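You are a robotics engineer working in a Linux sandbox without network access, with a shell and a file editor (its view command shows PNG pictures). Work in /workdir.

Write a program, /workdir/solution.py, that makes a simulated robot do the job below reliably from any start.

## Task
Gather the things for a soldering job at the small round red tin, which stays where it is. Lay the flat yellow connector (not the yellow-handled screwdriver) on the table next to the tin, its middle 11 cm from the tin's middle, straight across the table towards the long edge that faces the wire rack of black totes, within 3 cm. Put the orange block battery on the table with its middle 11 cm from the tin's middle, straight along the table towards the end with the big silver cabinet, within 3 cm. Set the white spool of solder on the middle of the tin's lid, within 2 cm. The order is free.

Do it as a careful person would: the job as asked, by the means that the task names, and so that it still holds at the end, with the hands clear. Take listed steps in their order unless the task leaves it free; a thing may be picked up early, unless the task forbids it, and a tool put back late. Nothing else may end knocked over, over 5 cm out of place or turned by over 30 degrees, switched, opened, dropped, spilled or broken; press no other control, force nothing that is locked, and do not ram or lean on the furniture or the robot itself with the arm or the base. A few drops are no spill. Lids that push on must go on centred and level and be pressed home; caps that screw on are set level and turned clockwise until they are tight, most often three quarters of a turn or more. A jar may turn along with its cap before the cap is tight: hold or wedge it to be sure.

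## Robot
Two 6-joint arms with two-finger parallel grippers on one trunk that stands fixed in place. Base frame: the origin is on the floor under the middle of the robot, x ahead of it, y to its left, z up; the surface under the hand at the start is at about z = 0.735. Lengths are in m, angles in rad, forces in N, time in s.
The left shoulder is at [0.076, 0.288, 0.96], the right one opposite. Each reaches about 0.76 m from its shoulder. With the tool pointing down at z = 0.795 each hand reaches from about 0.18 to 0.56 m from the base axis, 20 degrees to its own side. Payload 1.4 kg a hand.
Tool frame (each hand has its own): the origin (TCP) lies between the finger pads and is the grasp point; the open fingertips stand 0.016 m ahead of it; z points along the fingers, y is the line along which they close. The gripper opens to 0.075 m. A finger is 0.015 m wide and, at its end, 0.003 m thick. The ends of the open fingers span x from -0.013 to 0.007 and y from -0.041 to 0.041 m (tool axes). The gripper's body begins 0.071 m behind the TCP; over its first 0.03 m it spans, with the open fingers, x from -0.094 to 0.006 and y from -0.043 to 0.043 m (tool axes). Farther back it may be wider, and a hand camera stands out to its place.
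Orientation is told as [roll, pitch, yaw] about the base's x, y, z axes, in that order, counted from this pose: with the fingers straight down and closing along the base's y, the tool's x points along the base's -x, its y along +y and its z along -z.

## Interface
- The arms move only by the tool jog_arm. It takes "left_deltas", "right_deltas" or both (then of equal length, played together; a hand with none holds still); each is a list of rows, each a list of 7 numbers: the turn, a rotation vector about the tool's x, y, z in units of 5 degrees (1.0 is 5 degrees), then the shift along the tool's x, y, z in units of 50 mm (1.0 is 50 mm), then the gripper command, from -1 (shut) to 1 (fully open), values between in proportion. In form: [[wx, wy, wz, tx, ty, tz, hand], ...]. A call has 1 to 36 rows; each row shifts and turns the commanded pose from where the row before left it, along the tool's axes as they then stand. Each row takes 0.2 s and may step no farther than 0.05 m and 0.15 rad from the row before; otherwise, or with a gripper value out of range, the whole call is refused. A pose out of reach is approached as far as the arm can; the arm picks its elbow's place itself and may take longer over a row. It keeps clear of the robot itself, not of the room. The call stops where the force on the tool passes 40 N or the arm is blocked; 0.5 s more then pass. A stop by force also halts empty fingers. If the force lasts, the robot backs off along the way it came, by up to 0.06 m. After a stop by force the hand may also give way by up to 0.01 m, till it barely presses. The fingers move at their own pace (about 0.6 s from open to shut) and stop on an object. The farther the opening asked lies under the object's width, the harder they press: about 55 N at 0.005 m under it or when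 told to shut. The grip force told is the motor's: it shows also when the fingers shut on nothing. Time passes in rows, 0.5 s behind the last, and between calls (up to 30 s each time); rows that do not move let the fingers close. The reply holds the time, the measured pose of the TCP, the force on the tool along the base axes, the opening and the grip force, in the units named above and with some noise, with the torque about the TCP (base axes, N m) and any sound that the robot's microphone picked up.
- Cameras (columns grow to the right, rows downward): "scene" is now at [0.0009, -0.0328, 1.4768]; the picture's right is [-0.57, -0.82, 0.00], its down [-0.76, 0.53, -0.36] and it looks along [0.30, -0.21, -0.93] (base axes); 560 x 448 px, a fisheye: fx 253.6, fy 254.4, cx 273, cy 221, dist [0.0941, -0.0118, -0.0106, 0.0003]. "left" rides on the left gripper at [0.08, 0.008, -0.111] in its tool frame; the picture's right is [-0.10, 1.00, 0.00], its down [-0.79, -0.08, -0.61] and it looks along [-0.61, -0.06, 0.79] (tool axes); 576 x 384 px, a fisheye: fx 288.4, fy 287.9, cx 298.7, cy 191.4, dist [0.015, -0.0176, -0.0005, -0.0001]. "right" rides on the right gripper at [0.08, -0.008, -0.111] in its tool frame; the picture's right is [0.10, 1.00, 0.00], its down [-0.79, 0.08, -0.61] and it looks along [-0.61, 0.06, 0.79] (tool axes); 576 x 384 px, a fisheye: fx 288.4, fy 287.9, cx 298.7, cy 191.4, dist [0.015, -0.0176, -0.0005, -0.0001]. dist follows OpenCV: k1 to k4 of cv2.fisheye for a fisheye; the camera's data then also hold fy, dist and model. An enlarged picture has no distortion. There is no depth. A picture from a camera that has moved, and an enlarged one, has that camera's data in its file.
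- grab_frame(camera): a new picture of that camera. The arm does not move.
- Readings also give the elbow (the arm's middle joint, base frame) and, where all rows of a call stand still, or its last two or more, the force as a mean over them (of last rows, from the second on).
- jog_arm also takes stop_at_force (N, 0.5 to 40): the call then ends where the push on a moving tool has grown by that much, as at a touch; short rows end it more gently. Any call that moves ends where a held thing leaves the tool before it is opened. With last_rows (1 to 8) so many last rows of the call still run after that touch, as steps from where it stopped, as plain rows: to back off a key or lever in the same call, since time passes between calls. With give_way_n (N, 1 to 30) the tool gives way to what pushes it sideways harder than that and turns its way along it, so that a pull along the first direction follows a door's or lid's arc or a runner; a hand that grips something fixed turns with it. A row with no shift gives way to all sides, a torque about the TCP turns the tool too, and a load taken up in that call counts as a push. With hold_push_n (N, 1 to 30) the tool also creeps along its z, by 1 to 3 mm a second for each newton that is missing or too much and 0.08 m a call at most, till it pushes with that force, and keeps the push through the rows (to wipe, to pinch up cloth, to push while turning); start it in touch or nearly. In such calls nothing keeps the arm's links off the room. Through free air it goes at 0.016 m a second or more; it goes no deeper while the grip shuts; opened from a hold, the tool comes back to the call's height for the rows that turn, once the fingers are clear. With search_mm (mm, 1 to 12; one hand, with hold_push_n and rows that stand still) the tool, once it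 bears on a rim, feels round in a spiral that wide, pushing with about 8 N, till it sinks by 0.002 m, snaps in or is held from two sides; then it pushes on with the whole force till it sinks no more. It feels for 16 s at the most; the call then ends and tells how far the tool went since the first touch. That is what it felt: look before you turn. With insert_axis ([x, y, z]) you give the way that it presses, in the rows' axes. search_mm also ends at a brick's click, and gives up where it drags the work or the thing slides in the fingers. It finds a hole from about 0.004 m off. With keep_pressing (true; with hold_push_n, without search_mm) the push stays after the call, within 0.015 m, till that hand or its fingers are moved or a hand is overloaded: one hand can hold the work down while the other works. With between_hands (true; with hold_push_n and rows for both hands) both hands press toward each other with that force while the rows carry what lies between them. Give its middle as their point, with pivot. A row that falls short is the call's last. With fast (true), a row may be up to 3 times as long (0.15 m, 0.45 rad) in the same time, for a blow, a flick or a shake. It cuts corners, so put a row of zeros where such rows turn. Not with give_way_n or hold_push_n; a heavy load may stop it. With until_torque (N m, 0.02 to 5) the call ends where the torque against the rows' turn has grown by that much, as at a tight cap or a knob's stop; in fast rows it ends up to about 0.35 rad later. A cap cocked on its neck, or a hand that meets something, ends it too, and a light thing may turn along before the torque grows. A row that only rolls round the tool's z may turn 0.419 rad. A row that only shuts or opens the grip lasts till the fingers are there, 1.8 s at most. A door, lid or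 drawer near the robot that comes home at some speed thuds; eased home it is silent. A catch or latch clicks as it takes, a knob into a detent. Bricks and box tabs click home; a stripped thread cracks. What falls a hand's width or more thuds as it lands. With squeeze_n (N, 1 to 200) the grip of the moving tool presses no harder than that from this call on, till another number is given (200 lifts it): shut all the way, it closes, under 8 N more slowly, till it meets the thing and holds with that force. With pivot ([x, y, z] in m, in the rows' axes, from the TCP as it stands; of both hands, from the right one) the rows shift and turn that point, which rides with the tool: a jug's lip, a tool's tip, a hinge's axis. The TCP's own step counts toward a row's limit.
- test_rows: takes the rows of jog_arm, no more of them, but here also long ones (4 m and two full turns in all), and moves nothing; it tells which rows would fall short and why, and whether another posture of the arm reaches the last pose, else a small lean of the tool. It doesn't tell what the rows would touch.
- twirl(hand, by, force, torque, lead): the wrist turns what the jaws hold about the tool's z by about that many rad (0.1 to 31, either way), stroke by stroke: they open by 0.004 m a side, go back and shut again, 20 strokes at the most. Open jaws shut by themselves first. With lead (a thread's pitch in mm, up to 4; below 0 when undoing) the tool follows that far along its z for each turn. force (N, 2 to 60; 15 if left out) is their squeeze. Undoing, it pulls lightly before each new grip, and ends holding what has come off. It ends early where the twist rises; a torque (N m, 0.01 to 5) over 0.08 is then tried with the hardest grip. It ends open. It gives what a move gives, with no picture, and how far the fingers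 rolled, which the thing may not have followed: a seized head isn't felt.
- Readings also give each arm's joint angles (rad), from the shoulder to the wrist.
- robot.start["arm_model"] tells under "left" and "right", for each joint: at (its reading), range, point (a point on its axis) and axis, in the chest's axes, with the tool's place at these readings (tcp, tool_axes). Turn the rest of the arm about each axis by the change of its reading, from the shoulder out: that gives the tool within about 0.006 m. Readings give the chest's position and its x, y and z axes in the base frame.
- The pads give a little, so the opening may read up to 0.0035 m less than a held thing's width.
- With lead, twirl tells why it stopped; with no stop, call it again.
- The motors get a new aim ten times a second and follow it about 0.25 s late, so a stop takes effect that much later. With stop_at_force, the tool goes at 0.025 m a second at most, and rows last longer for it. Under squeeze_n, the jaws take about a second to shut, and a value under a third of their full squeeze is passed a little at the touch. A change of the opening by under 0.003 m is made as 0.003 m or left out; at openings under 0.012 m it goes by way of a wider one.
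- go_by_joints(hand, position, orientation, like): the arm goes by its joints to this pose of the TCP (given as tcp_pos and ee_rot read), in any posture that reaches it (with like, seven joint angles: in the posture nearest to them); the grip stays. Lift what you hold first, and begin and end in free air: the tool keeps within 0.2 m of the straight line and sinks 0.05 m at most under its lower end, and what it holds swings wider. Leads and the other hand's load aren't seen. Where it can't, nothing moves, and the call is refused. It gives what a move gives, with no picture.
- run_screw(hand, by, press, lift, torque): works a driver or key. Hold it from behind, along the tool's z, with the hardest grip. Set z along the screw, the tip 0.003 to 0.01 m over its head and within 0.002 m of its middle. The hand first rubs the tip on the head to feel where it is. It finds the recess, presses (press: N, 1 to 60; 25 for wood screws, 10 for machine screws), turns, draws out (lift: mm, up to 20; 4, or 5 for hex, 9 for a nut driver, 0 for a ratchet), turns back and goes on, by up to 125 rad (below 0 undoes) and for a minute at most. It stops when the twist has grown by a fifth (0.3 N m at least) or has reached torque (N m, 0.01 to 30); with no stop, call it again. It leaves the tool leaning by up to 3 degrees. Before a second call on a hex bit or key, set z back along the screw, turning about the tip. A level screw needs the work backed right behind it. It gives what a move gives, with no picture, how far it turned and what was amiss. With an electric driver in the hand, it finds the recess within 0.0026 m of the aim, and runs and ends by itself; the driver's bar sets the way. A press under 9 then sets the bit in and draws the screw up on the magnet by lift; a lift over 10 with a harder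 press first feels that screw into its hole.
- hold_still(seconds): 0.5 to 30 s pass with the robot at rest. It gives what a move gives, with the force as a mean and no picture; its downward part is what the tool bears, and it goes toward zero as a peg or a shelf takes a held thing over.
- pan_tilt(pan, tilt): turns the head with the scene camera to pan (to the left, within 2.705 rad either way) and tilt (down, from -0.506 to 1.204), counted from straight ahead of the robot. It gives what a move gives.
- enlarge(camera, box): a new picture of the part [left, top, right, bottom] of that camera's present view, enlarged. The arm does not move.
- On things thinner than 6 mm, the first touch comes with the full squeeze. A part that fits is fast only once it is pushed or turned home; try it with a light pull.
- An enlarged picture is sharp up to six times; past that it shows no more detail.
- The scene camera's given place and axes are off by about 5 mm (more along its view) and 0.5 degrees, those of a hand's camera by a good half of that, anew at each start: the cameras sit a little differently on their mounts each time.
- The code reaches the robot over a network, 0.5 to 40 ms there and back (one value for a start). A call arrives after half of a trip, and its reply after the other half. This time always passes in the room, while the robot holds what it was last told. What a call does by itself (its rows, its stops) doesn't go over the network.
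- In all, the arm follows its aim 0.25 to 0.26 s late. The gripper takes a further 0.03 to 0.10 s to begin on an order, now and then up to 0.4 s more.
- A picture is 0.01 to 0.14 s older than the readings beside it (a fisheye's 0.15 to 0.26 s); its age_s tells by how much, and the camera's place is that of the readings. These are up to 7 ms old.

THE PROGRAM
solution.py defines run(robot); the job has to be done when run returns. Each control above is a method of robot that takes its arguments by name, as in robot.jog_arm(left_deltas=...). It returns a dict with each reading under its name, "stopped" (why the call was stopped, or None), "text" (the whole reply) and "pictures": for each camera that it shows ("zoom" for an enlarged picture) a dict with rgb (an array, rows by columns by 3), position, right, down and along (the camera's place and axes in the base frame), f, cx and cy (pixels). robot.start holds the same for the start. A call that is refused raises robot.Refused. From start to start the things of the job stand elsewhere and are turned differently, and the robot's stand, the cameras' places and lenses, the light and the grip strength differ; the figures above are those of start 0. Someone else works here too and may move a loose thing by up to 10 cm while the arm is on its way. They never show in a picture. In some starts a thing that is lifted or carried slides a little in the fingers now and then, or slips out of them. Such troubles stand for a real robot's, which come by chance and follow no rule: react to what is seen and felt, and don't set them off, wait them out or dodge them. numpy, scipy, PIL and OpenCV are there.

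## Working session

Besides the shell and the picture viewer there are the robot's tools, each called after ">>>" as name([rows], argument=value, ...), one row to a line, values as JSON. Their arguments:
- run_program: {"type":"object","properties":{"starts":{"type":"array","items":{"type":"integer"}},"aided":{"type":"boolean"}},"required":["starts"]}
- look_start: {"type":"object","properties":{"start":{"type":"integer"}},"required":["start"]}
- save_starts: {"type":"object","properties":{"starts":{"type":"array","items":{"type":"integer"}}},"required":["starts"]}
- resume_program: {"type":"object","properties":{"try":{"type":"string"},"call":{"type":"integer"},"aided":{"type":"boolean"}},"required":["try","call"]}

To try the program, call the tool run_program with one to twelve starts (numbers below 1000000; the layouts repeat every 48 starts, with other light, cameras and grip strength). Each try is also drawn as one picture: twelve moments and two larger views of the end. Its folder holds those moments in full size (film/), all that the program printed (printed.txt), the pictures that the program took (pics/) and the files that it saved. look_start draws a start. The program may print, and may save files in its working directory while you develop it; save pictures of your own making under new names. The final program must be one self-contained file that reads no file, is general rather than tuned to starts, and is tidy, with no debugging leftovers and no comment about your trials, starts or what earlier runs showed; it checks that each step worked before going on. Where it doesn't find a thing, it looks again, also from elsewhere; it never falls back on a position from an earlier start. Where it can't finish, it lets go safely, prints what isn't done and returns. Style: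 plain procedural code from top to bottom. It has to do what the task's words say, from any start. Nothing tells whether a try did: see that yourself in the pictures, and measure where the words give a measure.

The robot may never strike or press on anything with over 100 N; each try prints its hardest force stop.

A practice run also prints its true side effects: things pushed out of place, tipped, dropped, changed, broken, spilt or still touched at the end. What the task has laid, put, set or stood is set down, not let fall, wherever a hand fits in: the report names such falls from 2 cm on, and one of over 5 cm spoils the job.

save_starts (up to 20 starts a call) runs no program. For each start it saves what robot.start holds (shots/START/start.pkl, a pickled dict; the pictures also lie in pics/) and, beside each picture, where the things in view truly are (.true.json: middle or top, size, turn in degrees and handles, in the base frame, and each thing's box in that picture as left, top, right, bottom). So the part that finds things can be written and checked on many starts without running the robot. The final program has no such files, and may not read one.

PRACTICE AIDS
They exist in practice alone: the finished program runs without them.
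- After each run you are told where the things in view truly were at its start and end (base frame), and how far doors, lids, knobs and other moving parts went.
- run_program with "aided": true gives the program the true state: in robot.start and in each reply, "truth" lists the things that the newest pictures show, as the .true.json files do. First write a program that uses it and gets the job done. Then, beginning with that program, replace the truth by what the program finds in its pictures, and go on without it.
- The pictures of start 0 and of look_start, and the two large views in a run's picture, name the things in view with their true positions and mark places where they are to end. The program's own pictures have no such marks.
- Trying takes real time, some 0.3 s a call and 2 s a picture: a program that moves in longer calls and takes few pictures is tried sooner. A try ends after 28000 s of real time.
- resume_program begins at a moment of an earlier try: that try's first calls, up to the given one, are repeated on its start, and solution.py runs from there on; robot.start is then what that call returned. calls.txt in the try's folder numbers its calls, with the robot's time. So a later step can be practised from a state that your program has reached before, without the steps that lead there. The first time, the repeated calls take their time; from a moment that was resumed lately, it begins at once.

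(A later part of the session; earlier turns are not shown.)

>>> run_program(starts=[301,302,303,304,305,306,307,308,309,310,311,312])

```text
start 301: the program ran to its end; ended at 367 s after 225 calls; force stops 0; side effects: none; picture: runs/063_start301/film.png
truly, at the start (base frame, m): thermocouple connector middle [0.69, 0.518, 0.746], turned -59.0 degrees; work table top [0.735, 0.24, 0.735], turned -45.0 degrees; block battery middle [0.487, 0.21, 0.759], turned -61.0 degrees; solder spool middle [0.429, -0.066, 0.75], turned -140.0 degrees; flux tin lid middle [0.537, 0.184, 0.788], turned -45.0 degrees; laptop lid middle [0.135, 0.583, 0.871], turned to 107.0 degrees (shut 0.0, open 135.0); laptop middle [0.251, 0.687, 0.744], turned -48.0 degrees; usb cable middle [0.273, 0.52, 0.737]; data plug middle [0.382, 0.503, 0.739], turned -45.0 degrees; rubber grommet middle [0.25, 0.427, 0.738], turned -45.0 degrees; splice connector middle [0.18, 0.421, 0.74], turned -25.0 degrees; laptop power button middle [0.076, 0.731, 0.754], slid to -0.0 (shut 0.0, open 0.002); usb plug middle [0.05, 0.679, 0.738], turned 125.0 degrees; blower stand middle [-0.037, 0.443, 0.948], turned -45.0 degrees; blower rotor middle [0.023, 0.436, 1.144], turned to 0.0 degrees (shut 0.0, open 360.0); flux tin middle [0.537, 0.184, 0.763], turned -45.0 degrees
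truly, at the end (base frame, m): thermocouple connector middle [0.621, 0.261, 0.746], turned -108.0 degrees; work table top [0.735, 0.24, 0.735], turned -45.0 degrees; block battery middle [0.623, 0.107, 0.759], turned -17.0 degrees; solder spool middle [0.54, 0.184, 0.81], turned -144.0 degrees; flux tin lid middle [0.537, 0.184, 0.788], turned -45.0 degrees
truly, parts that move: laptop lid turns from 0 (shut) to 135 (open) degrees: 107 at the start, 107 to 107 on the way, 107 at the end; laptop power button slides from 0 (shut) to 2 (open) mm: -0 at the start, -0 to -0 on the way, -0 at the end; blower rotor turns from 0 (shut) to 360 (open) degrees: 0 at the start, 0 to 0 on the way, 0 at the end; carton lid turns from 0 (shut) to 150 (open) degrees: -0 at the start, -0 to -0 on the way, -0 at the end
The connector, the battery and the spool are in place.

start 302: the program ran to its end; ended at 353 s after 220 calls; force stops 0; side effects: none; picture: runs/063_start302/film.png
truly, at the start (base frame, m): thermocouple connector middle [0.707, 0.011, 0.746], turned -104.0 degrees; work table top [0.59, -0.15, 0.735], turned -90.0 degrees; block battery middle [0.363, 0.144, 0.759], turned 168.0 degrees; solder spool middle [0.297, -0.246, 0.75], turned -11.0 degrees; flux tin lid middle [0.41, -0.05, 0.788], turned -90.0 degrees; flux tin middle [0.41, -0.05, 0.763], turned -90.0 degrees; motor connector middle [0.525, -0.264, 0.745], turned -90.0 degrees; rubber grommet middle [0.379, 0.325, 0.738], turned -90.0 degrees; splice connector middle [0.325, 0.37, 0.74], turned -70.0 degrees; screwdriver middle [0.639, -0.353, 0.747], turned -160.0 degrees; stepper motor middle [0.63, -0.005, 0.764], turned -80.0 degrees; data plug middle [0.526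, 0.285, 0.739], turned -90.0 degrees; power adapter middle [0.606, 0.102, 0.749], turned 60.0 degrees; blower rotor middle [0.225, 0.492, 1.144], turned to 0.0 degrees (shut 0.0, open 360.0); usb cable middle [0.461, 0.375, 0.737]; carton lid middle [0.624, -0.502, 0.77], turned to -0.0 degrees (shut 0.0, open 150.0)
truly, at the end (base frame, m): thermocouple connector middle [0.527, -0.065, 0.746], turned -153.0 degrees; work table top [0.59, -0.15, 0.735], turned -90.0 degrees; block battery middle [0.411, -0.164, 0.759], turned 150.0 degrees; solder spool middle [0.41, -0.046, 0.81], turned -11.0 degrees; flux tin lid middle [0.41, -0.05, 0.788], turned -90.0 degrees
truly, parts that move: blower rotor turns from 0 (shut) to 360 (open) degrees: 0 at the start, 0 to 0 on the way, 0 at the end; carton lid turns from 0 (shut) to 150 (open) degrees: -0 at the start, -0 to -0 on the way, -0 at the end; laptop lid turns from 0 (shut) to 135 (open) degrees: 107 at the start, 107 to 107 on the way, 107 at the end
The connector, the battery and the spool are in place.

start 303: the program ran to its end; ended at 361 s after 224 calls; force stops 0; side effects: none; picture: runs/063_start303/film.png
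truly, at the start (base frame, m): thermocouple connector middle [0.745, 0.104, 0.746], turned -104.0 degrees; work table top [0.59, -0.15, 0.735], turned -90.0 degrees; block battery middle [0.424, 0.095, 0.759], turned -173.0 degrees; solder spool middle [0.4, -0.224, 0.75], turned 159.0 degrees; flux tin lid middle [0.41, -0.05, 0.788], turned -90.0 degrees; flux tin middle [0.41, -0.05, 0.763], turned -90.0 degrees; motor connector middle [0.525, -0.264, 0.745], turned -90.0 degrees; rubber grommet middle [0.379, 0.325, 0.738], turned -90.0 degrees; data plug middle [0.526, 0.285, 0.739], turned -90.0 degrees; splice connector middle [0.325, 0.37, 0.74], turned -70.0 degrees; power adapter middle [0.606, 0.102, 0.749], turned 60.0 degrees; stepper motor middle [0.63, -0.005, 0.764], turned -80.0 degrees; usb cable middle [0.461, 0.375, 0.737]; usb plug middle [0.658, 0.16, 0.738], turned -80.0 degrees; screwdriver middle [0.639, -0.353, 0.747], turned -160.0 degrees; laptop lid middle [0.408, 0.517, 0.871], turned to 107.0 degrees (shut 0.0, open 135.0)
truly, at the end (base frame, m): thermocouple connector middle [0.523, -0.055, 0.746], turned -159.0 degrees; work table top [0.59, -0.15, 0.735], turned -90.0 degrees; block battery middle [0.414, -0.16, 0.759], turned -120.0 degrees; solder spool middle [0.412, -0.047, 0.81], turned 159.0 degrees; flux tin lid middle [0.41, -0.05, 0.788], turned -90.0 degrees
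truly, parts that move: laptop lid turns from 0 (shut) to 135 (open) degrees: 107 at the start, 107 to 107 on the way, 107 at the end; blower rotor turns from 0 (shut) to 360 (open) degrees: 0 at the start, 0 to 0 on the way, 0 at the end; carton lid turns from 0 (shut) to 150 (open) degrees: -0 at the start, -0 to -0 on the way, -0 at the end
The connector, the battery and the spool are in place.

start 304: the program ran to its end; ended at 348 s after 225 calls; force stops 0; side effects: none; picture: runs/063_start304/film.png
truly, at the start (base frame, m): thermocouple connector middle [0.544, 0.541, 0.746], turned -59.0 degrees; work table top [0.559, 0.276, 0.735], turned -45.0 degrees; block battery middle [0.235, 0.269, 0.759], turned 73.0 degrees; solder spool middle [0.421, -0.037, 0.75], turned 24.0 degrees; flux tin lid middle [0.361, 0.219, 0.788], turned -45.0 degrees; laptop lid middle [-0.042, 0.618, 0.871], turned to 107.0 degrees (shut 0.0, open 135.0); data plug middle [0.205, 0.538, 0.739], turned -45.0 degrees; usb cable middle [0.096, 0.555, 0.737]; rubber grommet middle [0.073, 0.462, 0.738], turned -45.0 degrees; flux tin middle [0.361, 0.219, 0.763], turned -45.0 degrees; laptop middle [0.074, 0.722, 0.744], turned -48.0 degrees; power adapter middle [0.391, 0.465, 0.749], turned 105.0 degrees; usb plug middle [0.387, 0.543, 0.738], turned -35.0 degrees; blower rotor middle [-0.154, 0.472, 1.144], turned to 0.0 degrees (shut 0.0, open 360.0); motor connector middle [0.593, 0.149, 0.745], turned -45.0 degrees; blower stand middle [-0.214, 0.478, 0.948], turned -45.0 degrees
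truly, at the end (base frame, m): thermocouple connector middle [0.442, 0.302, 0.746], turned -59.0 degrees; work table top [0.559, 0.276, 0.735], turned -45.0 degrees; block battery middle [0.437, 0.142, 0.759], turned 91.0 degrees; solder spool middle [0.367, 0.218, 0.81], turned 26.0 degrees; flux tin lid middle [0.361, 0.219, 0.788], turned -45.0 degrees
truly, parts that move: laptop lid turns from 0 (shut) to 135 (open) degrees: 107 at the start, 107 to 107 on the way, 107 at the end; blower rotor turns from 0 (shut) to 360 (open) degrees: 0 at the start, 0 to 0 on the way, 0 at the end; laptop power button slides from 0 (shut) to 2 (open) mm: -0 at the start, -0 to -0 on the way, -0 at the end; carton lid turns from 0 (shut) to 150 (open) degrees: -0 at the start, -0 to -0 on the way, -0 at the end
The connector, the battery and the spool are in place.

start 305: the program ran to its end; ended at 431 s after 270 calls; force stops 0; side effects: none; picture: runs/063_start305/film.png
truly, at the start (base frame, m): thermocouple connector middle [0.723, -0.004, 0.746], turned -104.0 degrees; work table top [0.59, -0.2, 0.735], turned -90.0 degrees; block battery middle [0.536, 0.095, 0.759], turned 3.0 degrees; solder spool middle [0.287, -0.318, 0.75], turned -158.0 degrees; flux tin lid middle [0.41, -0.1, 0.788], turned -90.0 degrees; flux tin middle [0.41, -0.1, 0.763], turned -90.0 degrees; rubber grommet middle [0.379, 0.275, 0.738], turned -90.0 degrees; splice connector middle [0.325, 0.32, 0.74], turned -70.0 degrees; data plug middle [0.526, 0.235, 0.739], turned -90.0 degrees; motor connector middle [0.525, -0.314, 0.745], turned -90.0 degrees; power adapter middle [0.606, 0.052, 0.749], turned 60.0 degrees; usb cable middle [0.461, 0.325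, 0.737]; stepper motor middle [0.63, -0.055, 0.764], turned -80.0 degrees; usb plug middle [0.658, 0.11, 0.738], turned -80.0 degrees; laptop lid middle [0.408, 0.467, 0.871], turned to 107.0 degrees (shut 0.0, open 135.0); blower rotor middle [0.225, 0.442, 1.144], turned to 0.0 degrees (shut 0.0, open 360.0)
truly, at the end (base frame, m): thermocouple connector middle [0.517, -0.104, 0.746], turned -161.0 degrees; work table top [0.59, -0.2, 0.735], turned -90.0 degrees; block battery middle [0.416, -0.211, 0.759], turned 0.0 degrees; solder spool middle [0.41, -0.102, 0.81], turned -161.0 degrees; flux tin lid middle [0.41, -0.1, 0.788], turned -90.0 degrees; blower rotor middle [0.225, 0.442, 1.144], turned to 0.0 degrees (shut 0.0, open 360.0)
truly, parts that move: laptop lid turns from 0 (shut) to 135 (open) degrees: 107 at the start, 107 to 107 on the way, 107 at the end; blower rotor turns from 0 (shut) to 360 (open) degrees: 0 at the start, 0 to 0 on the way, 0 at the end; carton lid turns from 0 (shut) to 150 (open) degrees: -0 at the start, -0 to -0 on the way, -0 at the end
Setback: stopped in row 1 (left hand): the held thing left the tool; the commanded pose is now the measured one.
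The connector, the battery and the spool are in place.

start 306: the program ran to its end; ended at 364 s after 224 calls; force stops 0; side effects: none; picture: runs/063_start306/film.png
truly, at the start (base frame, m): thermocouple connector middle [0.752, 0.095, 0.746], turned -104.0 degrees; work table top [0.59, -0.1, 0.735], turned -90.0 degrees; block battery middle [0.47, 0.123, 0.759], turned -94.0 degrees; solder spool middle [0.192, -0.049, 0.75], turned -87.0 degrees; flux tin lid middle [0.41, 0.0, 0.788], turned -90.0 degrees; flux tin middle [0.41, 0.0, 0.763], turned -90.0 degrees; rubber grommet middle [0.379, 0.375, 0.738], turned -90.0 degrees; data plug middle [0.526, 0.335, 0.739], turned -90.0 degrees; splice connector middle [0.325, 0.42, 0.74], turned -70.0 degrees; power adapter middle [0.606, 0.152, 0.749], turned 60.0 degrees; usb cable middle [0.461, 0.425, 0.737]; motor connector middle [0.525, -0.214, 0.745], turned -90.0 degrees; stepper motor middle [0.63, 0.045, 0.764], turned -80.0 degrees; usb plug middle [0.658, 0.21, 0.738], turned -80.0 degrees; laptop lid middle [0.408, 0.567, 0.871], turned to 107.0 degrees (shut 0.0, open 135.0); blower rotor middle [0.225, 0.542, 1.144], turned to 0.0 degrees (shut 0.0, open 360.0)
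truly, at the end (base frame, m): thermocouple connector middle [0.537, -0.01, 0.746], turned -161.0 degrees; work table top [0.59, -0.1, 0.735], turned -90.0 degrees; block battery middle [0.413, -0.111, 0.759], turned -100.0 degrees; solder spool middle [0.408, 0.001, 0.81], turned -146.0 degrees; flux tin lid middle [0.41, 0.0, 0.788], turned -90.0 degrees
truly, parts that move: laptop lid turns from 0 (shut) to 135 (open) degrees: 107 at the start, 107 to 107 on the way, 107 at the end; blower rotor turns from 0 (shut) to 360 (open) degrees: 0 at the start, 0 to 0 on the way, 0 at the end; carton lid turns from 0 (shut) to 150 (open) degrees: -0 at the start, -0 to -0 on the way, -0 at the end
The connector, the battery and the spool are in place.

start 307: the program ran to its end; ended at 414 s after 270 calls; force stops 0; side effects: none; picture: runs/063_start307/film.png
truly, at the start (base frame, m): thermocouple connector middle [0.563, 0.552, 0.746], turned -59.0 degrees; work table top [0.594, 0.311, 0.735], turned -45.0 degrees; block battery middle [0.356, 0.402, 0.759], turned -23.0 degrees; solder spool middle [0.272, 0.181, 0.75], turned 124.0 degrees; flux tin lid middle [0.396, 0.255, 0.788], turned -45.0 degrees; laptop lid middle [-0.006, 0.654, 0.871], turned to 107.0 degrees (shut 0.0, open 135.0); usb cable middle [0.131, 0.591, 0.737]; data plug middle [0.241, 0.573, 0.739], turned -45.0 degrees; flux tin middle [0.396, 0.255, 0.763], turned -45.0 degrees; blower rotor middle [-0.118, 0.507, 1.144], turned to 0.0 degrees (shut 0.0, open 360.0); laptop middle [0.109, 0.758, 0.744], turned -48.0 degrees; power adapter middle [0.427, 0.5, 0.749], turned 105.0 degrees; usb plug middle [0.422, 0.579, 0.738], turned -35.0 degrees;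 blower stand middle [-0.178, 0.513, 0.948], turned -45.0 degrees; usb plug middle [-0.091, 0.749, 0.738], turned 125.0 degrees; laptop power button middle [-0.066, 0.802, 0.754], slid to -0.0 (shut 0.0, open 0.002)
truly, at the end (base frame, m): thermocouple connector middle [0.479, 0.33, 0.746], turned -72.0 degrees; work table top [0.594, 0.311, 0.735], turned -45.0 degrees; block battery middle [0.473, 0.173, 0.759], turned -19.0 degrees; solder spool middle [0.401, 0.258, 0.81], turned 121.0 degrees; flux tin lid middle [0.396, 0.255, 0.788], turned -45.0 degrees
truly, parts that move: laptop lid turns from 0 (shut) to 135 (open) degrees: 107 at the start, 107 to 107 on the way, 107 at the end; blower rotor turns from 0 (shut) to 360 (open) degrees: 0 at the start, 0 to 0 on the way, 0 at the end; laptop power button slides from 0 (shut) to 2 (open) mm: -0 at the start, -0 to -0 on the way, -0 at the end; carton lid turns from 0 (shut) to 150 (open) degrees: -0 at the start, -0 to -0 on the way, -0 at the end
Setback: the spool is not where it was.
The connector, the battery and the spool are in place.

start 308: the program ran to its end; ended at 370 s after 233 calls; force stops 0; side effects: none; picture: runs/063_start308/film.png
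truly, at the start (base frame, m): work table top [0.59, -0.2, 0.735], turned -90.0 degrees; block battery middle [0.379, 0.089, 0.759], turned -32.0 degrees; solder spool middle [0.189, -0.229, 0.75], turned 46.0 degrees; flux tin lid middle [0.41, -0.1, 0.788], turned -90.0 degrees; flux tin middle [0.41, -0.1, 0.763], turned -90.0 degrees; motor connector middle [0.525, -0.314, 0.745], turned -90.0 degrees; rubber grommet middle [0.379, 0.275, 0.738], turned -90.0 degrees; splice connector middle [0.325, 0.32, 0.74], turned -70.0 degrees; data plug middle [0.526, 0.235, 0.739], turned -90.0 degrees; screwdriver middle [0.639, -0.403, 0.747], turned -160.0 degrees; stepper motor middle [0.63, -0.055, 0.764], turned -80.0 degrees; power adapter middle [0.606, 0.052, 0.749], turned 60.0 degrees; usb cable middle [0.461, 0.325, 0.737]; carton lid middle [0.624, -0.552, 0.77], turned to -0.0 degrees (shut 0.0, open 150.0); small carton middle [0.638, -0.552, 0.753], turned -90.0 degrees; usb plug middle [0.658, 0.11, 0.738], turned -80.0 degrees
truly, at the end (base frame, m): thermocouple connector middle [0.524, -0.115, 0.746], turned -157.0 degrees; work table top [0.59, -0.2, 0.735], turned -90.0 degrees; block battery middle [0.411, -0.212, 0.759], turned -39.0 degrees; solder spool middle [0.413, -0.098, 0.81], turned -6.0 degrees; flux tin lid middle [0.409, -0.099, 0.788], turned -91.0 degrees; blower rotor middle [0.225, 0.442, 1.144], turned to 0.0 degrees (shut 0.0, open 360.0)
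truly, parts that move: carton lid turns from 0 (shut) to 150 (open) degrees: -0 at the start, -0 to -0 on the way, -0 at the end; blower rotor turns from 0 (shut) to 360 (open) degrees: 0 at the start, 0 to 0 on the way, 0 at the end; laptop lid turns from 0 (shut) to 135 (open) degrees: 106.2 at the start, 106.2 to 106.2 on the way, 106.2 at the end
The connector, the battery and the spool are in place.

start 309: the program ran to its end; ended at 346 s after 222 calls; force stops 0; side effects: none; picture: runs/063_start309/film.png
truly, at the start (base frame, m): work table top [0.59, -0.15, 0.735], turned -90.0 degrees; block battery middle [0.468, 0.024, 0.759], turned -160.0 degrees; solder spool middle [0.355, -0.245, 0.75], turned -107.0 degrees; flux tin lid middle [0.41, -0.05, 0.788], turned -90.0 degrees; flux tin middle [0.41, -0.05, 0.763], turned -90.0 degrees; rubber grommet middle [0.379, 0.325, 0.738], turned -90.0 degrees; splice connector middle [0.325, 0.37, 0.74], turned -70.0 degrees; data plug middle [0.526, 0.285, 0.739], turned -90.0 degrees; power adapter middle [0.606, 0.102, 0.749], turned 60.0 degrees; stepper motor middle [0.63, -0.005, 0.764], turned -80.0 degrees; motor connector middle [0.525, -0.264, 0.745], turned -90.0 degrees; usb cable middle [0.461, 0.375, 0.737]; usb plug middle [0.658, 0.16, 0.738], turned -80.0 degrees; laptop lid middle [0.408, 0.517, 0.871], turned to 107.0 degrees (shut 0.0, open 135.0)
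truly, at the end (base frame, m): thermocouple connector middle [0.517, -0.056, 0.746], turned -161.0 degrees; work table top [0.59, -0.15, 0.735], turned -90.0 degrees; block battery middle [0.408, -0.16, 0.759], turned -162.0 degrees; solder spool middle [0.411, -0.051, 0.81], turned -102.0 degrees; flux tin lid middle [0.41, -0.05, 0.788], turned -90.0 degrees
truly, parts that move: laptop lid turns from 0 (shut) to 135 (open) degrees: 107 at the start, 107 to 107 on the way, 107 at the end; blower rotor turns from 0 (shut) to 360 (open) degrees: 0 at the start, 0 to 0 on the way, 0 at the end; carton lid turns from 0 (shut) to 150 (open) degrees: -0 at the start, -0 to -0 on the way, -0 at the end
The connector, the battery and the spool are in place.

start 310: the program ran to its end; ended at 366 s after 227 calls; force stops 0; side effects: none; picture: runs/063_start310/film.png
truly, at the start (base frame, m): thermocouple connector middle [0.722, 0.052, 0.746], turned -104.0 degrees; work table top [0.59, -0.2, 0.735], turned -90.0 degrees; block battery middle [0.465, 0.05, 0.759], turned 121.0 degrees; solder spool middle [0.245, -0.331, 0.75], turned 57.0 degrees; flux tin lid middle [0.41, -0.1, 0.788], turned -90.0 degrees; motor connector middle [0.525, -0.314, 0.745], turned -90.0 degrees; flux tin middle [0.41, -0.1, 0.763], turned -90.0 degrees; rubber grommet middle [0.379, 0.275, 0.738], turned -90.0 degrees; splice connector middle [0.325, 0.32, 0.74], turned -70.0 degrees; data plug middle [0.526, 0.235, 0.739], turned -90.0 degrees; power adapter middle [0.606, 0.052, 0.749], turned 60.0 degrees; screwdriver middle [0.639, -0.403, 0.747], turned -160.0 degrees; usb cable middle [0.461, 0.325, 0.737]; stepper motor middle [0.63, -0.055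, 0.764], turned -80.0 degrees; usb plug middle [0.658, 0.11, 0.738], turned -80.0 degrees; carton lid middle [0.624, -0.552, 0.77], turned to -0.0 degrees (shut 0.0, open 150.0)
truly, at the end (base frame, m): thermocouple connector middle [0.517, -0.109, 0.746], turned -160.0 degrees; work table top [0.59, -0.2, 0.735], turned -90.0 degrees; block battery middle [0.412, -0.211, 0.759], turned 120.0 degrees; solder spool middle [0.411, -0.097, 0.81], turned 59.0 degrees; flux tin lid middle [0.41, -0.1, 0.788], turned -90.0 degrees; blower rotor middle [0.225, 0.442, 1.144], turned to 0.0 degrees (shut 0.0, open 360.0)
truly, parts that move: carton lid turns from 0 (shut) to 150 (open) degrees: -0 at the start, -0 to -0 on the way, -0 at the end; blower rotor turns from 0 (shut) to 360 (open) degrees: 0 at the start, 0 to 0 on the way, 0 at the end; laptop lid turns from 0 (shut) to 135 (open) degrees: 107 at the start, 107 to 107 on the way, 107 at the end
The connector, the battery and the spool are in place.

start 311: the program ran to its end; ended at 343 s after 221 calls; force stops 0; side effects: none; picture: runs/063_start311/film.png
truly, at the start (base frame, m): thermocouple connector middle [0.583, 0.559, 0.746], turned -59.0 degrees; work table top [0.594, 0.311, 0.735], turned -45.0 degrees; block battery middle [0.299, 0.438, 0.759], turned 16.0 degrees; solder spool middle [0.392, 0.038, 0.75], turned -125.0 degrees; flux tin lid middle [0.396, 0.255, 0.788], turned -45.0 degrees; laptop lid middle [-0.006, 0.654, 0.871], turned to 107.0 degrees (shut 0.0, open 135.0); usb cable middle [0.131, 0.591, 0.737]; data plug middle [0.241, 0.573, 0.739], turned -45.0 degrees; laptop middle [0.109, 0.758, 0.744], turned -48.0 degrees; usb plug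 middle [0.422, 0.579, 0.738], turned -35.0 degrees; flux tin middle [0.396, 0.255, 0.763], turned -45.0 degrees; power adapter middle [0.427, 0.5, 0.749], turned 105.0 degrees; usb plug middle [-0.091, 0.749, 0.738], turned 125.0 degrees; blower rotor middle [-0.118, 0.507, 1.144], turned to 0.0 degrees (shut 0.0, open 360.0); blower stand middle [-0.178, 0.513, 0.948], turned -45.0 degrees; stepper motor middle [0.52, 0.442, 0.764], turned -35.0 degrees
truly, at the end (base frame, m): thermocouple connector middle [0.482, 0.336, 0.746], turned -73.0 degrees; work table top [0.594, 0.311, 0.735], turned -45.0 degrees; block battery middle [0.476, 0.179, 0.759], turned 11.0 degrees; solder spool middle [0.398, 0.254, 0.81], turned -123.0 degrees; flux tin lid middle [0.396, 0.255, 0.788], turned -45.0 degrees
truly, parts that move: laptop lid turns from 0 (shut) to 135 (open) degrees: 107 at the start, 107 to 107 on the way, 107 at the end; blower rotor turns from 0 (shut) to 360 (open) degrees: 0 at the start, 0 to 0 on the way, 0 at the end; carton lid turns from 0 (shut) to 150 (open) degrees: -0 at the start, -0 to -0 on the way, -0 at the end
The connector, the battery and the spool are in place.

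start 312: the program ran to its end; ended at 330 s after 217 calls; force stops 0; side effects: none; picture: runs/063_start312/film.png
truly, at the start (base frame, m): thermocouple connector middle [0.407, 0.367, 0.746], turned -59.0 degrees; work table top [0.559, 0.276, 0.735], turned -45.0 degrees; block battery middle [0.252, 0.285, 0.759], turned 64.0 degrees; solder spool middle [0.233, 0.04, 0.75], turned 56.0 degrees; flux tin lid middle [0.361, 0.219, 0.788], turned -45.0 degrees; flux tin middle [0.361, 0.219, 0.763], turned -45.0 degrees; power adapter middle [0.391, 0.465, 0.749], turned 105.0 degrees; stepper motor middle [0.484, 0.407, 0.764], turned -35.0 degrees; usb plug middle [0.387, 0.543, 0.738], turned -35.0 degrees; data plug middle [0.206, 0.538, 0.739], turned -45.0 degrees; motor connector middle [0.593, 0.149, 0.745], turned -45.0 degrees; usb cable middle [0.096, 0.555, 0.737]
truly, at the end (base frame, m): thermocouple connector middle [0.439, 0.301, 0.746], turned -61.0 degrees; work table top [0.559, 0.276, 0.735], turned -45.0 degrees; block battery middle [0.441, 0.143, 0.759], turned 60.0 degrees; solder spool middle [0.359, 0.217, 0.81], turned 65.0 degrees; flux tin lid middle [0.36, 0.22, 0.788], turned -45.0 degrees
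truly, parts that move: laptop lid turns from 0 (shut) to 135 (open) degrees: 107 at the start, 107 to 107 on the way, 107 at the end; carton lid turns from 0 (shut) to 150 (open) degrees: -0 at the start, -0 to -0 on the way, -0 at the end
The connector, the battery and the spool are in place.
```

>>> run_program(starts=[313,314,315,316,317,318,319,320,321,322,323,324])

```text
start 313: the program ran to its end; ended at 340 s after 217 calls; force stops 0; side effects: none; picture: runs/064_start313/film.png
truly, at the start (base frame, m): thermocouple connector middle [0.517, 0.539, 0.746], turned -59.0 degrees; work table top [0.523, 0.311, 0.735], turned -45.0 degrees; block battery middle [0.235, 0.282, 0.759], turned 143.0 degrees; solder spool middle [0.448, 0.094, 0.75], turned -158.0 degrees; flux tin lid middle [0.325, 0.255, 0.788], turned -45.0 degrees; data plug middle [0.17, 0.574, 0.739], turned -45.0 degrees; usb cable middle [0.06, 0.591, 0.737]; rubber grommet middle [0.038, 0.498, 0.738], turned -45.0 degrees; laptop lid middle [-0.077, 0.654, 0.871], turned to 107.0 degrees (shut 0.0, open 135.0); flux tin middle [0.325, 0.255, 0.763], turned -45.0 degrees; power adapter middle [0.356, 0.501, 0.749], turned 105.0 degrees; usb plug middle [0.351, 0.579, 0.738], turned -35.0 degrees; laptop middle [0.038, 0.758, 0.744], turned -48.0 degrees; motor connector middle [0.558, 0.185, 0.745], turned -45.0 degrees; blower rotor middle [-0.189, 0.507, 1.144], turned to 0.0 degrees (shut 0.0, open 360.0); stepper motor middle [0.449, 0.442, 0.764], turned -35.0 degrees
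truly, at the end (base frame, m): thermocouple connector middle [0.408, 0.331, 0.746], turned -59.0 degrees; work table top [0.523, 0.311, 0.735], turned -45.0 degrees; block battery middle [0.402, 0.177, 0.759], turned 140.0 degrees; solder spool middle [0.328, 0.255, 0.81], turned -158.0 degrees; flux tin lid middle [0.325, 0.255, 0.788], turned -45.0 degrees
truly, parts that move: laptop lid turns from 0 (shut) to 135 (open) degrees: 107 at the start, 107 to 107 on the way, 107 at the end; blower rotor turns from 0 (shut) to 360 (open) degrees: 0 at the start, 0 to 0 on the way, 0 at the end; carton lid turns from 0 (shut) to 150 (open) degrees: -0 at the start, -0 to -0 on the way, -0 at the end
The connector, the battery and the spool are in place.

start 314: the program ran to its end; ended at 348 s after 220 calls; force stops 0; side effects: none; picture: runs/064_start314/film.png
truly, at the start (base frame, m): thermocouple connector middle [0.608, 0.556, 0.746], turned -59.0 degrees; work table top [0.594, 0.311, 0.735], turned -45.0 degrees; block battery middle [0.405, 0.421, 0.759], turned -2.0 degrees; solder spool middle [0.438, 0.0, 0.75], turned -60.0 degrees; flux tin lid middle [0.396, 0.255, 0.788], turned -45.0 degrees; laptop lid middle [-0.006, 0.654, 0.871], turned to 107.0 degrees (shut 0.0, open 135.0); usb cable middle [0.131, 0.591, 0.737]; data plug middle [0.241, 0.573, 0.739], turned -45.0 degrees; blower rotor middle [-0.118, 0.507, 1.144], turned to 0.0 degrees (shut 0.0, open 360.0); flux tin middle [0.396, 0.255, 0.763], turned -45.0 degrees; laptop middle [0.109, 0.758, 0.744], turned -48.0 degrees; power adapter middle [0.427, 0.5, 0.749], turned 105.0 degrees; usb plug middle [0.422, 0.579, 0.738], turned -35.0 degrees; blower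 stand middle [-0.178, 0.513, 0.948], turned -45.0 degrees; usb plug middle [-0.091, 0.749, 0.738], turned 125.0 degrees; laptop power button middle [-0.066, 0.802, 0.754], slid to -0.0 (shut 0.0, open 0.002)
truly, at the end (base frame, m): thermocouple connector middle [0.475, 0.333, 0.746], turned -69.0 degrees; work table top [0.594, 0.311, 0.735], turned -45.0 degrees; block battery middle [0.473, 0.179, 0.759], turned 1.0 degrees; solder spool middle [0.399, 0.254, 0.81], turned -61.0 degrees; flux tin lid middle [0.396, 0.255, 0.788], turned -45.0 degrees
truly, parts that move: laptop lid turns from 0 (shut) to 135 (open) degrees: 107 at the start, 107 to 107 on the way, 107 at the end; blower rotor turns from 0 (shut) to 360 (open) degrees: 0 at the start, 0 to 0 on the way, 0 at the end; laptop power button slides from 0 (shut) to 2 (open) mm: -0 at the start, -0 to -0 on the way, -0 at the end; carton lid turns from 0 (shut) to 150 (open) degrees: -0 at the start, -0 to -0 on the way, -0 at the end
The connector, the battery and the spool are in place.

start 315: the program ran to its end; ended at 357 s after 233 calls; force stops 0; side effects: none; picture: runs/064_start315/film.png
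truly, at the start (base frame, m): thermocouple connector middle [0.714, 0.058, 0.746], turned -104.0 degrees; work table top [0.59, -0.15, 0.735], turned -90.0 degrees; block battery middle [0.525, 0.14, 0.759], turned 135.0 degrees; solder spool middle [0.377, -0.234, 0.75], turned -136.0 degrees; flux tin lid middle [0.41, -0.05, 0.788], turned -90.0 degrees; flux tin middle [0.41, -0.05, 0.763], turned -90.0 degrees; rubber grommet middle [0.379, 0.325, 0.738], turned -90.0 degrees; splice connector middle [0.325, 0.37, 0.74], turned -70.0 degrees; motor connector middle [0.525, -0.264, 0.745], turned -90.0 degrees; data plug middle [0.526, 0.285, 0.739], turned -90.0 degrees; power adapter middle [0.606, 0.102, 0.749], turned 60.0 degrees; usb cable middle [0.461, 0.375, 0.737]; stepper motor middle [0.63, -0.005, 0.764], turned -80.0 degrees; usb plug middle [0.658, 0.16, 0.738], turned -80.0 degrees; laptop lid middle [0.408, 0.517, 0.871], turned to 107.0 degrees (shut 0.0, open 135.0)
truly, at the end (base frame, m): thermocouple connector middle [0.521, -0.044, 0.746], turned -147.0 degrees; work table top [0.59, -0.15, 0.735], turned -90.0 degrees; block battery middle [0.424, -0.156, 0.759], turned 131.0 degrees; solder spool middle [0.414, -0.047, 0.81], turned -139.0 degrees; flux tin lid middle [0.41, -0.05, 0.788], turned -90.0 degrees
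truly, parts that move: laptop lid turns from 0 (shut) to 135 (open) degrees: 107 at the start, 107 to 107 on the way, 107 at the end; blower rotor turns from 0 (shut) to 360 (open) degrees: 0 at the start, 0 to 0 on the way, 0 at the end; carton lid turns from 0 (shut) to 150 (open) degrees: -0 at the start, -0 to -0 on the way, -0 at the end
The connector, the battery and the spool are in place.

start 316: the program ran to its end; ended at 372 s after 227 calls; force stops 0; side effects: none; picture: runs/064_start316/film.png
truly, at the start (base frame, m): thermocouple connector middle [0.712, -0.041, 0.746], turned -104.0 degrees; work table top [0.59, -0.2, 0.735], turned -90.0 degrees; block battery middle [0.494, 0.051, 0.759], turned 32.0 degrees; solder spool middle [0.274, -0.194, 0.75], turned 74.0 degrees; flux tin lid middle [0.41, -0.1, 0.788], turned -90.0 degrees; laptop lid middle [0.408, 0.467, 0.871], turned to 107.0 degrees (shut 0.0, open 135.0); blower rotor middle [0.225, 0.442, 1.144], turned to 0.0 degrees (shut 0.0, open 360.0); blower stand middle [0.187, 0.489, 0.948], turned -90.0 degrees; blower lead middle [0.097, 0.567, 1.007]; splice connector middle [0.325, 0.32, 0.74], turned -70.0 degrees; inline regulator middle [0.097, 0.567, 0.863], turned -90.0 degrees; rubber grommet middle [0.379, 0.275, 0.738], turned -90.0 degrees; flux tin middle [0.41, -0.1, 0.763], turned -90.0 degrees; usb cable middle [0.461, 0.325, 0.737]; usb plug middle [0.416, 0.594, 0.738], turned 80.0 degrees; regulator lead middle [0.097, 0.567, 0.75]
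truly, at the end (base frame, m): thermocouple connector middle [0.529, -0.088, 0.746], turned -21.0 degrees; work table top [0.59, -0.2, 0.735], turned -90.0 degrees; block battery middle [0.417, -0.209, 0.759], turned 32.0 degrees; solder spool middle [0.413, -0.102, 0.81], turned 72.0 degrees; flux tin lid middle [0.41, -0.1, 0.788], turned -90.0 degrees; blower rotor middle [0.225, 0.442, 1.144], turned to 0.0 degrees (shut 0.0, open 360.0)
truly, parts that move: laptop lid turns from 0 (shut) to 135 (open) degrees: 107 at the start, 107 to 107 on the way, 107 at the end; blower rotor turns from 0 (shut) to 360 (open) degrees: 0 at the start, 0 to 0 on the way, 0 at the end; carton lid turns from 0 (shut) to 150 (open) degrees: -0 at the start, -0 to -0 on the way, -0 at the end
The connector, the battery and the spool are in place.

start 317: the program ran to its end; ended at 433 s after 274 calls; force stops 0; side effects: none; picture: runs/064_start317/film.png
truly, at the start (base frame, m): thermocouple connector middle [0.729, 0.008, 0.746], turned -104.0 degrees; work table top [0.59, -0.15, 0.735], turned -90.0 degrees; block battery middle [0.453, 0.067, 0.759], turned -43.0 degrees; solder spool middle [0.258, -0.057, 0.75], turned -129.0 degrees; flux tin lid middle [0.41, -0.05, 0.788], turned -90.0 degrees; rubber grommet middle [0.379, 0.325, 0.738], turned -90.0 degrees; flux tin middle [0.41, -0.05, 0.763], turned -90.0 degrees; data plug middle [0.526, 0.285, 0.739], turned -90.0 degrees; splice connector middle [0.325, 0.37, 0.74], turned -70.0 degrees; power adapter middle [0.606, 0.102, 0.749], turned 60.0 degrees; usb cable middle [0.461, 0.375, 0.737]; usb plug middle [0.658, 0.16, 0.738], turned -80.0 degrees; stepper motor middle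 [0.63, -0.005, 0.764], turned -80.0 degrees; motor connector middle [0.525, -0.264, 0.745], turned -90.0 degrees; laptop lid middle [0.408, 0.517, 0.871], turned to 107.0 degrees (shut 0.0, open 135.0); blower rotor middle [0.225, 0.492, 1.144], turned to 0.0 degrees (shut 0.0, open 360.0)
truly, at the end (base frame, m): thermocouple connector middle [0.525, -0.055, 0.746], turned -159.0 degrees; work table top [0.59, -0.15, 0.735], turned -90.0 degrees; block battery middle [0.41, -0.162, 0.759], turned -41.0 degrees; solder spool middle [0.411, -0.053, 0.81], turned -132.0 degrees; flux tin lid middle [0.41, -0.05, 0.788], turned -90.0 degrees
truly, parts that move: laptop lid turns from 0 (shut) to 135 (open) degrees: 107 at the start, 107 to 107 on the way, 107 at the end; blower rotor turns from 0 (shut) to 360 (open) degrees: 0 at the start, 0 to 0 on the way, 0 at the end; carton lid turns from 0 (shut) to 150 (open) degrees: -0 at the start, -0 to -0 on the way, -0 at the end
Setback: stopped in row 4 (right hand): the held thing left the tool; the commanded pose is now the measured one.
The connector, the battery and the spool are in place.

start 318: the program ran to its end; ended at 444 s after 262 calls; force stops 0; side effects: none; picture: runs/064_start318/film.png
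truly, at the start (base frame, m): thermocouple connector middle [0.56, 0.573, 0.746], turned -59.0 degrees; work table top [0.559, 0.346, 0.735], turned -45.0 degrees; block battery middle [0.185, 0.393, 0.759], turned 28.0 degrees; solder spool middle [0.294, 0.13, 0.75], turned 123.0 degrees; flux tin lid middle [0.361, 0.29, 0.788], turned -45.0 degrees; data plug middle [0.206, 0.609, 0.739], turned -45.0 degrees; usb cable middle [0.096, 0.626, 0.737]; laptop lid middle [-0.042, 0.689, 0.871], turned to 107.0 degrees (shut 0.0, open 135.0); laptop middle [0.074, 0.793, 0.744], turned -48.0 degrees; usb plug middle [0.387, 0.614, 0.738], turned -35.0 degrees; power adapter middle [0.391, 0.536, 0.749], turned 105.0 degrees; flux tin middle [0.361, 0.29, 0.763], turned -45.0 degrees; stepper motor middle [0.484, 0.477, 0.764], turned -35.0 degrees; blower rotor middle [-0.153, 0.542, 1.144], turned to 0.0 degrees (shut 0.0, open 360.0); motor connector middle [0.593, 0.22, 0.745], turned -45.0 degrees; blower stand middle [-0.214, 0.549, 0.948], turned -45.0 degrees
truly, at the end (base frame, m): thermocouple connector middle [0.444, 0.365, 0.746], turned -69.0 degrees; work table top [0.559, 0.346, 0.735], turned -45.0 degrees; block battery middle [0.437, 0.213, 0.759], turned 60.0 degrees; solder spool middle [0.366, 0.29, 0.81], turned 122.0 degrees; flux tin lid middle [0.361, 0.29, 0.788], turned -45.0 degrees
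truly, parts that move: laptop lid turns from 0 (shut) to 135 (open) degrees: 107 at the start, 107 to 107 on the way, 107 at the end; blower rotor turns from 0 (shut) to 360 (open) degrees: 0 at the start, 0 to 0 on the way, 0 at the end; carton lid turns from 0 (shut) to 150 (open) degrees: -0 at the start, -0 to -0 on the way, -0 at the end
The connector, the battery and the spool are in place.

start 319: the program ran to its end; ended at 343 s after 218 calls; force stops 0; side effects: none; picture: runs/064_start319/film.png
truly, at the start (base frame, m): thermocouple connector middle [0.489, 0.575, 0.746], turned -59.0 degrees; work table top [0.523, 0.311, 0.735], turned -45.0 degrees; block battery middle [0.225, 0.427, 0.759], turned -66.0 degrees; solder spool middle [0.268, 0.076, 0.75], turned -39.0 degrees; flux tin lid middle [0.325, 0.255, 0.788], turned -45.0 degrees; data plug middle [0.17, 0.573, 0.739], turned -45.0 degrees; flux tin middle [0.325, 0.255, 0.763], turned -45.0 degrees; usb cable middle [0.061, 0.591, 0.737]; laptop lid middle [-0.077, 0.654, 0.871], turned to 107.0 degrees (shut 0.0, open 135.0); rubber grommet middle [0.038, 0.498, 0.738], turned -45.0 degrees; power adapter middle [0.356, 0.5, 0.749], turned 105.0 degrees; usb plug middle [0.351, 0.579, 0.738], turned -35.0 degrees; laptop middle [0.038, 0.758, 0.744], turned -48.0 degrees; blower rotor middle [-0.189, 0.507, 1.144], turned to 0.0 degrees (shut 0.0, open 360.0); motor connector middle [0.558, 0.185, 0.745], turned -45.0 degrees; stepper motor middle [0.449, 0.442, 0.764], turned -35.0 degrees
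truly, at the end (base frame, m): thermocouple connector middle [0.412, 0.334, 0.746], turned -59.0 degrees; work table top [0.523, 0.311, 0.735], turned -45.0 degrees; block battery middle [0.401, 0.177, 0.759], turned -70.0 degrees; solder spool middle [0.326, 0.255, 0.81], turned -36.0 degrees; flux tin lid middle [0.325, 0.255, 0.788], turned -45.0 degrees
truly, parts that move: laptop lid turns from 0 (shut) to 135 (open) degrees: 107 at the start, 107 to 107 on the way, 107 at the end; blower rotor turns from 0 (shut) to 360 (open) degrees: 0 at the start, 0 to 0 on the way, 0 at the end; carton lid turns from 0 (shut) to 150 (open) degrees: -0 at the start, -0 to -0 on the way, -0 at the end
The connector, the battery and the spool are in place.

start 320: the program ran to its end; ended at 357 s after 226 calls; force stops 0; side effects: none; picture: runs/064_start320/film.png
truly, at the start (base frame, m): thermocouple connector middle [0.716, 0.022, 0.746], turned -104.0 degrees; work table top [0.59, -0.2, 0.735], turned -90.0 degrees; block battery middle [0.527, 0.021, 0.759], turned 85.0 degrees; solder spool middle [0.28, -0.131, 0.75], turned 155.0 degrees; flux tin lid middle [0.41, -0.1, 0.788], turned -90.0 degrees; flux tin middle [0.41, -0.1, 0.763], turned -90.0 degrees; rubber grommet middle [0.379, 0.275, 0.738], turned -90.0 degrees; splice connector middle [0.325, 0.32, 0.74], turned -70.0 degrees; data plug middle [0.526, 0.235, 0.739], turned -90.0 degrees; motor connector middle [0.525, -0.314, 0.745], turned -90.0 degrees; usb cable middle [0.461, 0.325, 0.737]; power adapter middle [0.606, 0.052, 0.749], turned 60.0 degrees; stepper motor middle [0.63, -0.055, 0.764], turned -80.0 degrees; usb plug middle [0.658, 0.11, 0.738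], turned -80.0 degrees; laptop lid middle [0.408, 0.467, 0.871], turned to 107.0 degrees (shut 0.0, open 135.0); blower rotor middle [0.225, 0.442, 1.144], turned to 0.0 degrees (shut 0.0, open 360.0)
truly, at the end (base frame, m): thermocouple connector middle [0.523, -0.105, 0.746], turned -152.0 degrees; work table top [0.59, -0.2, 0.735], turned -90.0 degrees; block battery middle [0.419, -0.209, 0.759], turned 81.0 degrees; solder spool middle [0.41, -0.102, 0.81], turned 159.0 degrees; flux tin lid middle [0.41, -0.1, 0.788], turned -90.0 degrees; blower rotor middle [0.225, 0.442, 1.144], turned to 0.0 degrees (shut 0.0, open 360.0)
truly, parts that move: laptop lid turns from 0 (shut) to 135 (open) degrees: 107 at the start, 107 to 107 on the way, 107 at the end; blower rotor turns from 0 (shut) to 360 (open) degrees: 0 at the start, 0 to 0 on the way, 0 at the end; carton lid turns from 0 (shut) to 150 (open) degrees: -0 at the start, -0 to -0 on the way, -0 at the end
The connector, the battery and the spool are in place.

start 321: the program ran to its end; ended at 429 s after 273 calls; force stops 0; side effects: none; picture: runs/064_start321/film.png
truly, at the start (base frame, m): thermocouple connector middle [0.226, -0.03, 0.746], turned 76.0 degrees; work table top [0.41, 0.15, 0.735], turned 90.0 degrees; block battery middle [0.623, -0.089, 0.759], turned 148.0 degrees; solder spool middle [0.636, 0.242, 0.75], turned 69.0 degrees; flux tin lid middle [0.59, 0.05, 0.788], turned 90.0 degrees; screwdriver middle [0.361, 0.353, 0.747], turned 20.0 degrees; stepper motor middle [0.37, 0.005, 0.764], turned 100.0 degrees; power adapter middle [0.395, -0.102, 0.749], turned -120.0 degrees; usb plug middle [0.342, -0.16, 0.738], turned 100.0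 degrees; motor connector middle [0.475, 0.264, 0.745], turned 90.0 degrees; carton lid middle [0.376, 0.502, 0.77], turned to -0.0 degrees (shut 0.0, open 150.0); small carton middle [0.362, 0.502, 0.753], turned 90.0 degrees; data plug middle [0.474, -0.285, 0.739], turned 90.0 degrees; flux tin middle [0.59, 0.05, 0.763], turned 90.0 degrees; motor cable middle [0.419, 0.615, 0.813]
truly, at the end (base frame, m): thermocouple connector middle [0.475, 0.052, 0.746], turned 149.0 degrees; work table top [0.41, 0.15, 0.735], turned 90.0 degrees; block battery middle [0.602, 0.159, 0.759], turned 170.0 degrees; solder spool middle [0.596, 0.042, 0.81], turned 90.0 degrees; flux tin lid middle [0.591, 0.05, 0.788], turned 90.0 degrees; blower rotor middle [0.775, -0.492, 1.144], turned to 0.0 degrees (shut 0.0, open 360.0)
truly, parts that move: carton lid turns from 0 (shut) to 150 (open) degrees: -0 at the start, -0 to -0 on the way, -0 at the end; blower rotor turns from 0 (shut) to 360 (open) degrees: 0 at the start, 0 to 0 on the way, 0 at the end; laptop lid turns from 0 (shut) to 135 (open) degrees: 107 at the start, 107 to 107 on the way, 107 at the end
Setback: stopped in row 5 (left hand): the held thing left the tool; the commanded pose is now the measured one.
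The connector, the battery and the spool are in place.

start 322: the program ran to its end; ended at 343 s after 218 calls; force stops 0; side effects: none; picture: runs/064_start322/film.png
truly, at the start (base frame, m): thermocouple connector middle [0.518, 0.588, 0.746], turned -59.0 degrees; work table top [0.523, 0.311, 0.735], turned -45.0 degrees; block battery middle [0.252, 0.403, 0.759], turned -18.0 degrees; solder spool middle [0.422, 0.054, 0.75], turned 179.0 degrees; flux tin lid middle [0.325, 0.255, 0.788], turned -45.0 degrees; data plug middle [0.17, 0.573, 0.739], turned -45.0 degrees; laptop lid middle [-0.077, 0.654, 0.871], turned to 107.0 degrees (shut 0.0, open 135.0); usb cable middle [0.061, 0.591, 0.737]; rubber grommet middle [0.038, 0.498, 0.738], turned -45.0 degrees; flux tin middle [0.325, 0.255, 0.763], turned -45.0 degrees; power adapter middle [0.356, 0.5, 0.749], turned 105.0 degrees; usb plug middle [0.351, 0.579, 0.738], turned -35.0 degrees; laptop middle [0.038, 0.758, 0.744], turned -48.0 degrees; blower rotor middle [-0.189, 0.507, 1.144], turned to 0.0 degrees (shut 0.0, open 360.0); motor connector middle [0.558, 0.185, 0.745], turned -45.0 degrees; stepper motor middle [0.449, 0.442, 0.764], turned -35.0 degrees
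truly, at the end (base frame, m): thermocouple connector middle [0.407, 0.329, 0.746], turned -59.0 degrees; work table top [0.523, 0.311, 0.735], turned -45.0 degrees; block battery middle [0.401, 0.17, 0.759], turned -19.0 degrees; solder spool middle [0.327, 0.255, 0.81], turned 179.0 degrees; flux tin lid middle [0.325, 0.255, 0.788], turned -45.0 degrees
truly, parts that move: laptop lid turns from 0 (shut) to 135 (open) degrees: 107 at the start, 107 to 107 on the way, 107 at the end; blower rotor turns from 0 (shut) to 360 (open) degrees: 0 at the start, 0 to 0 on the way, 0 at the end; carton lid turns from 0 (shut) to 150 (open) degrees: -0 at the start, -0 to -0 on the way, -0 at the end
The connector, the battery and the spool are in place.

start 323: the program ran to its end; ended at 365 s after 238 calls; force stops 0; side effects: none; picture: runs/064_start323/film.png
truly, at the start (base frame, m): thermocouple connector middle [0.764, 0.099, 0.746], turned -104.0 degrees; work table top [0.59, -0.15, 0.735], turned -90.0 degrees; block battery middle [0.37, 0.081, 0.759], turned -73.0 degrees; solder spool middle [0.262, -0.227, 0.75], turned 34.0 degrees; flux tin lid middle [0.41, -0.05, 0.788], turned -90.0 degrees; flux tin middle [0.41, -0.05, 0.763], turned -90.0 degrees; motor connector middle [0.525, -0.264, 0.745], turned -90.0 degrees; rubber grommet middle [0.379, 0.325, 0.738], turned -90.0 degrees; splice connector middle [0.325, 0.37, 0.74], turned -70.0 degrees; data plug middle [0.526, 0.285, 0.739], turned -90.0 degrees; power adapter middle [0.606, 0.102, 0.749], turned 60.0 degrees; usb cable middle [0.461, 0.375, 0.737]; stepper motor middle [0.63, -0.005, 0.764], turned -80.0 degrees; screwdriver middle [0.639, -0.353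, 0.747], turned -160.0 degrees; usb plug middle [0.658, 0.16, 0.738], turned -80.0 degrees; laptop lid middle [0.408, 0.517, 0.871], turned to 107.0 degrees (shut 0.0, open 135.0)
truly, at the end (base frame, m): thermocouple connector middle [0.519, -0.053, 0.746], turned -155.0 degrees; work table top [0.59, -0.15, 0.735], turned -90.0 degrees; block battery middle [0.417, -0.159, 0.759], turned -69.0 degrees; solder spool middle [0.411, -0.048, 0.81], turned 33.0 degrees; flux tin lid middle [0.41, -0.05, 0.788], turned -90.0 degrees
truly, parts that move: laptop lid turns from 0 (shut) to 135 (open) degrees: 107 at the start, 107 to 107 on the way, 107 at the end; blower rotor turns from 0 (shut) to 360 (open) degrees: 0 at the start, 0 to 0 on the way, 0 at the end; carton lid turns from 0 (shut) to 150 (open) degrees: -0 at the start, -0 to -0 on the way, -0 at the end
The connector, the battery and the spool are in place.

start 324: the program ran to its end; ended at 257 s after 174 calls; force stops 0; side effects: none; picture: runs/064_start324/film.png
truly, at the start (base frame, m): thermocouple connector middle [0.312, -0.072, 0.746], turned 76.0 degrees; work table top [0.46, 0.1, 0.735], turned 90.0 degrees; block battery middle [0.593, -0.176, 0.759], turned 103.0 degrees; solder spool middle [0.727, 0.005, 0.75], turned -162.0 degrees; flux tin lid middle [0.64, 0.0, 0.788], turned 90.0 degrees; power adapter middle [0.445, -0.152, 0.749], turned -120.0 degrees; usb plug middle [0.392, -0.211, 0.738], turned 100.0 degrees; stepper motor middle [0.42, -0.045, 0.764], turned 100.0 degrees; data plug middle [0.524, -0.335, 0.739], turned 90.0 degrees; screwdriver middle [0.411, 0.302, 0.747], turned 20.0 degrees; flux tin middle [0.64, 0.0, 0.763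], turned 90.0 degrees; motor connector middle [0.525, 0.214, 0.745], turned 90.0 degrees; usb cable middle [0.59, -0.425, 0.737]
truly, at the end (base frame, m): thermocouple connector middle [0.526, 0.002, 0.746], turned 70.0 degrees; work table top [0.46, 0.1, 0.735], turned 90.0 degrees; block battery middle [0.642, 0.119, 0.759], turned 110.0 degrees; solder spool middle [0.727, 0.005, 0.75], turned -162.0 degrees; flux tin lid middle [0.64, 0.0, 0.788], turned 90.0 degrees
truly, parts that move: laptop lid turns from 0 (shut) to 135 (open) degrees: 107 at the start, 107 to 107 on the way, 107 at the end; carton lid turns from 0 (shut) to 150 (open) degrees: -0 at the start, -0 to -0 on the way, -0 at the end
Stopped: there is no safe way to move the spool.
Not done: spool.
```

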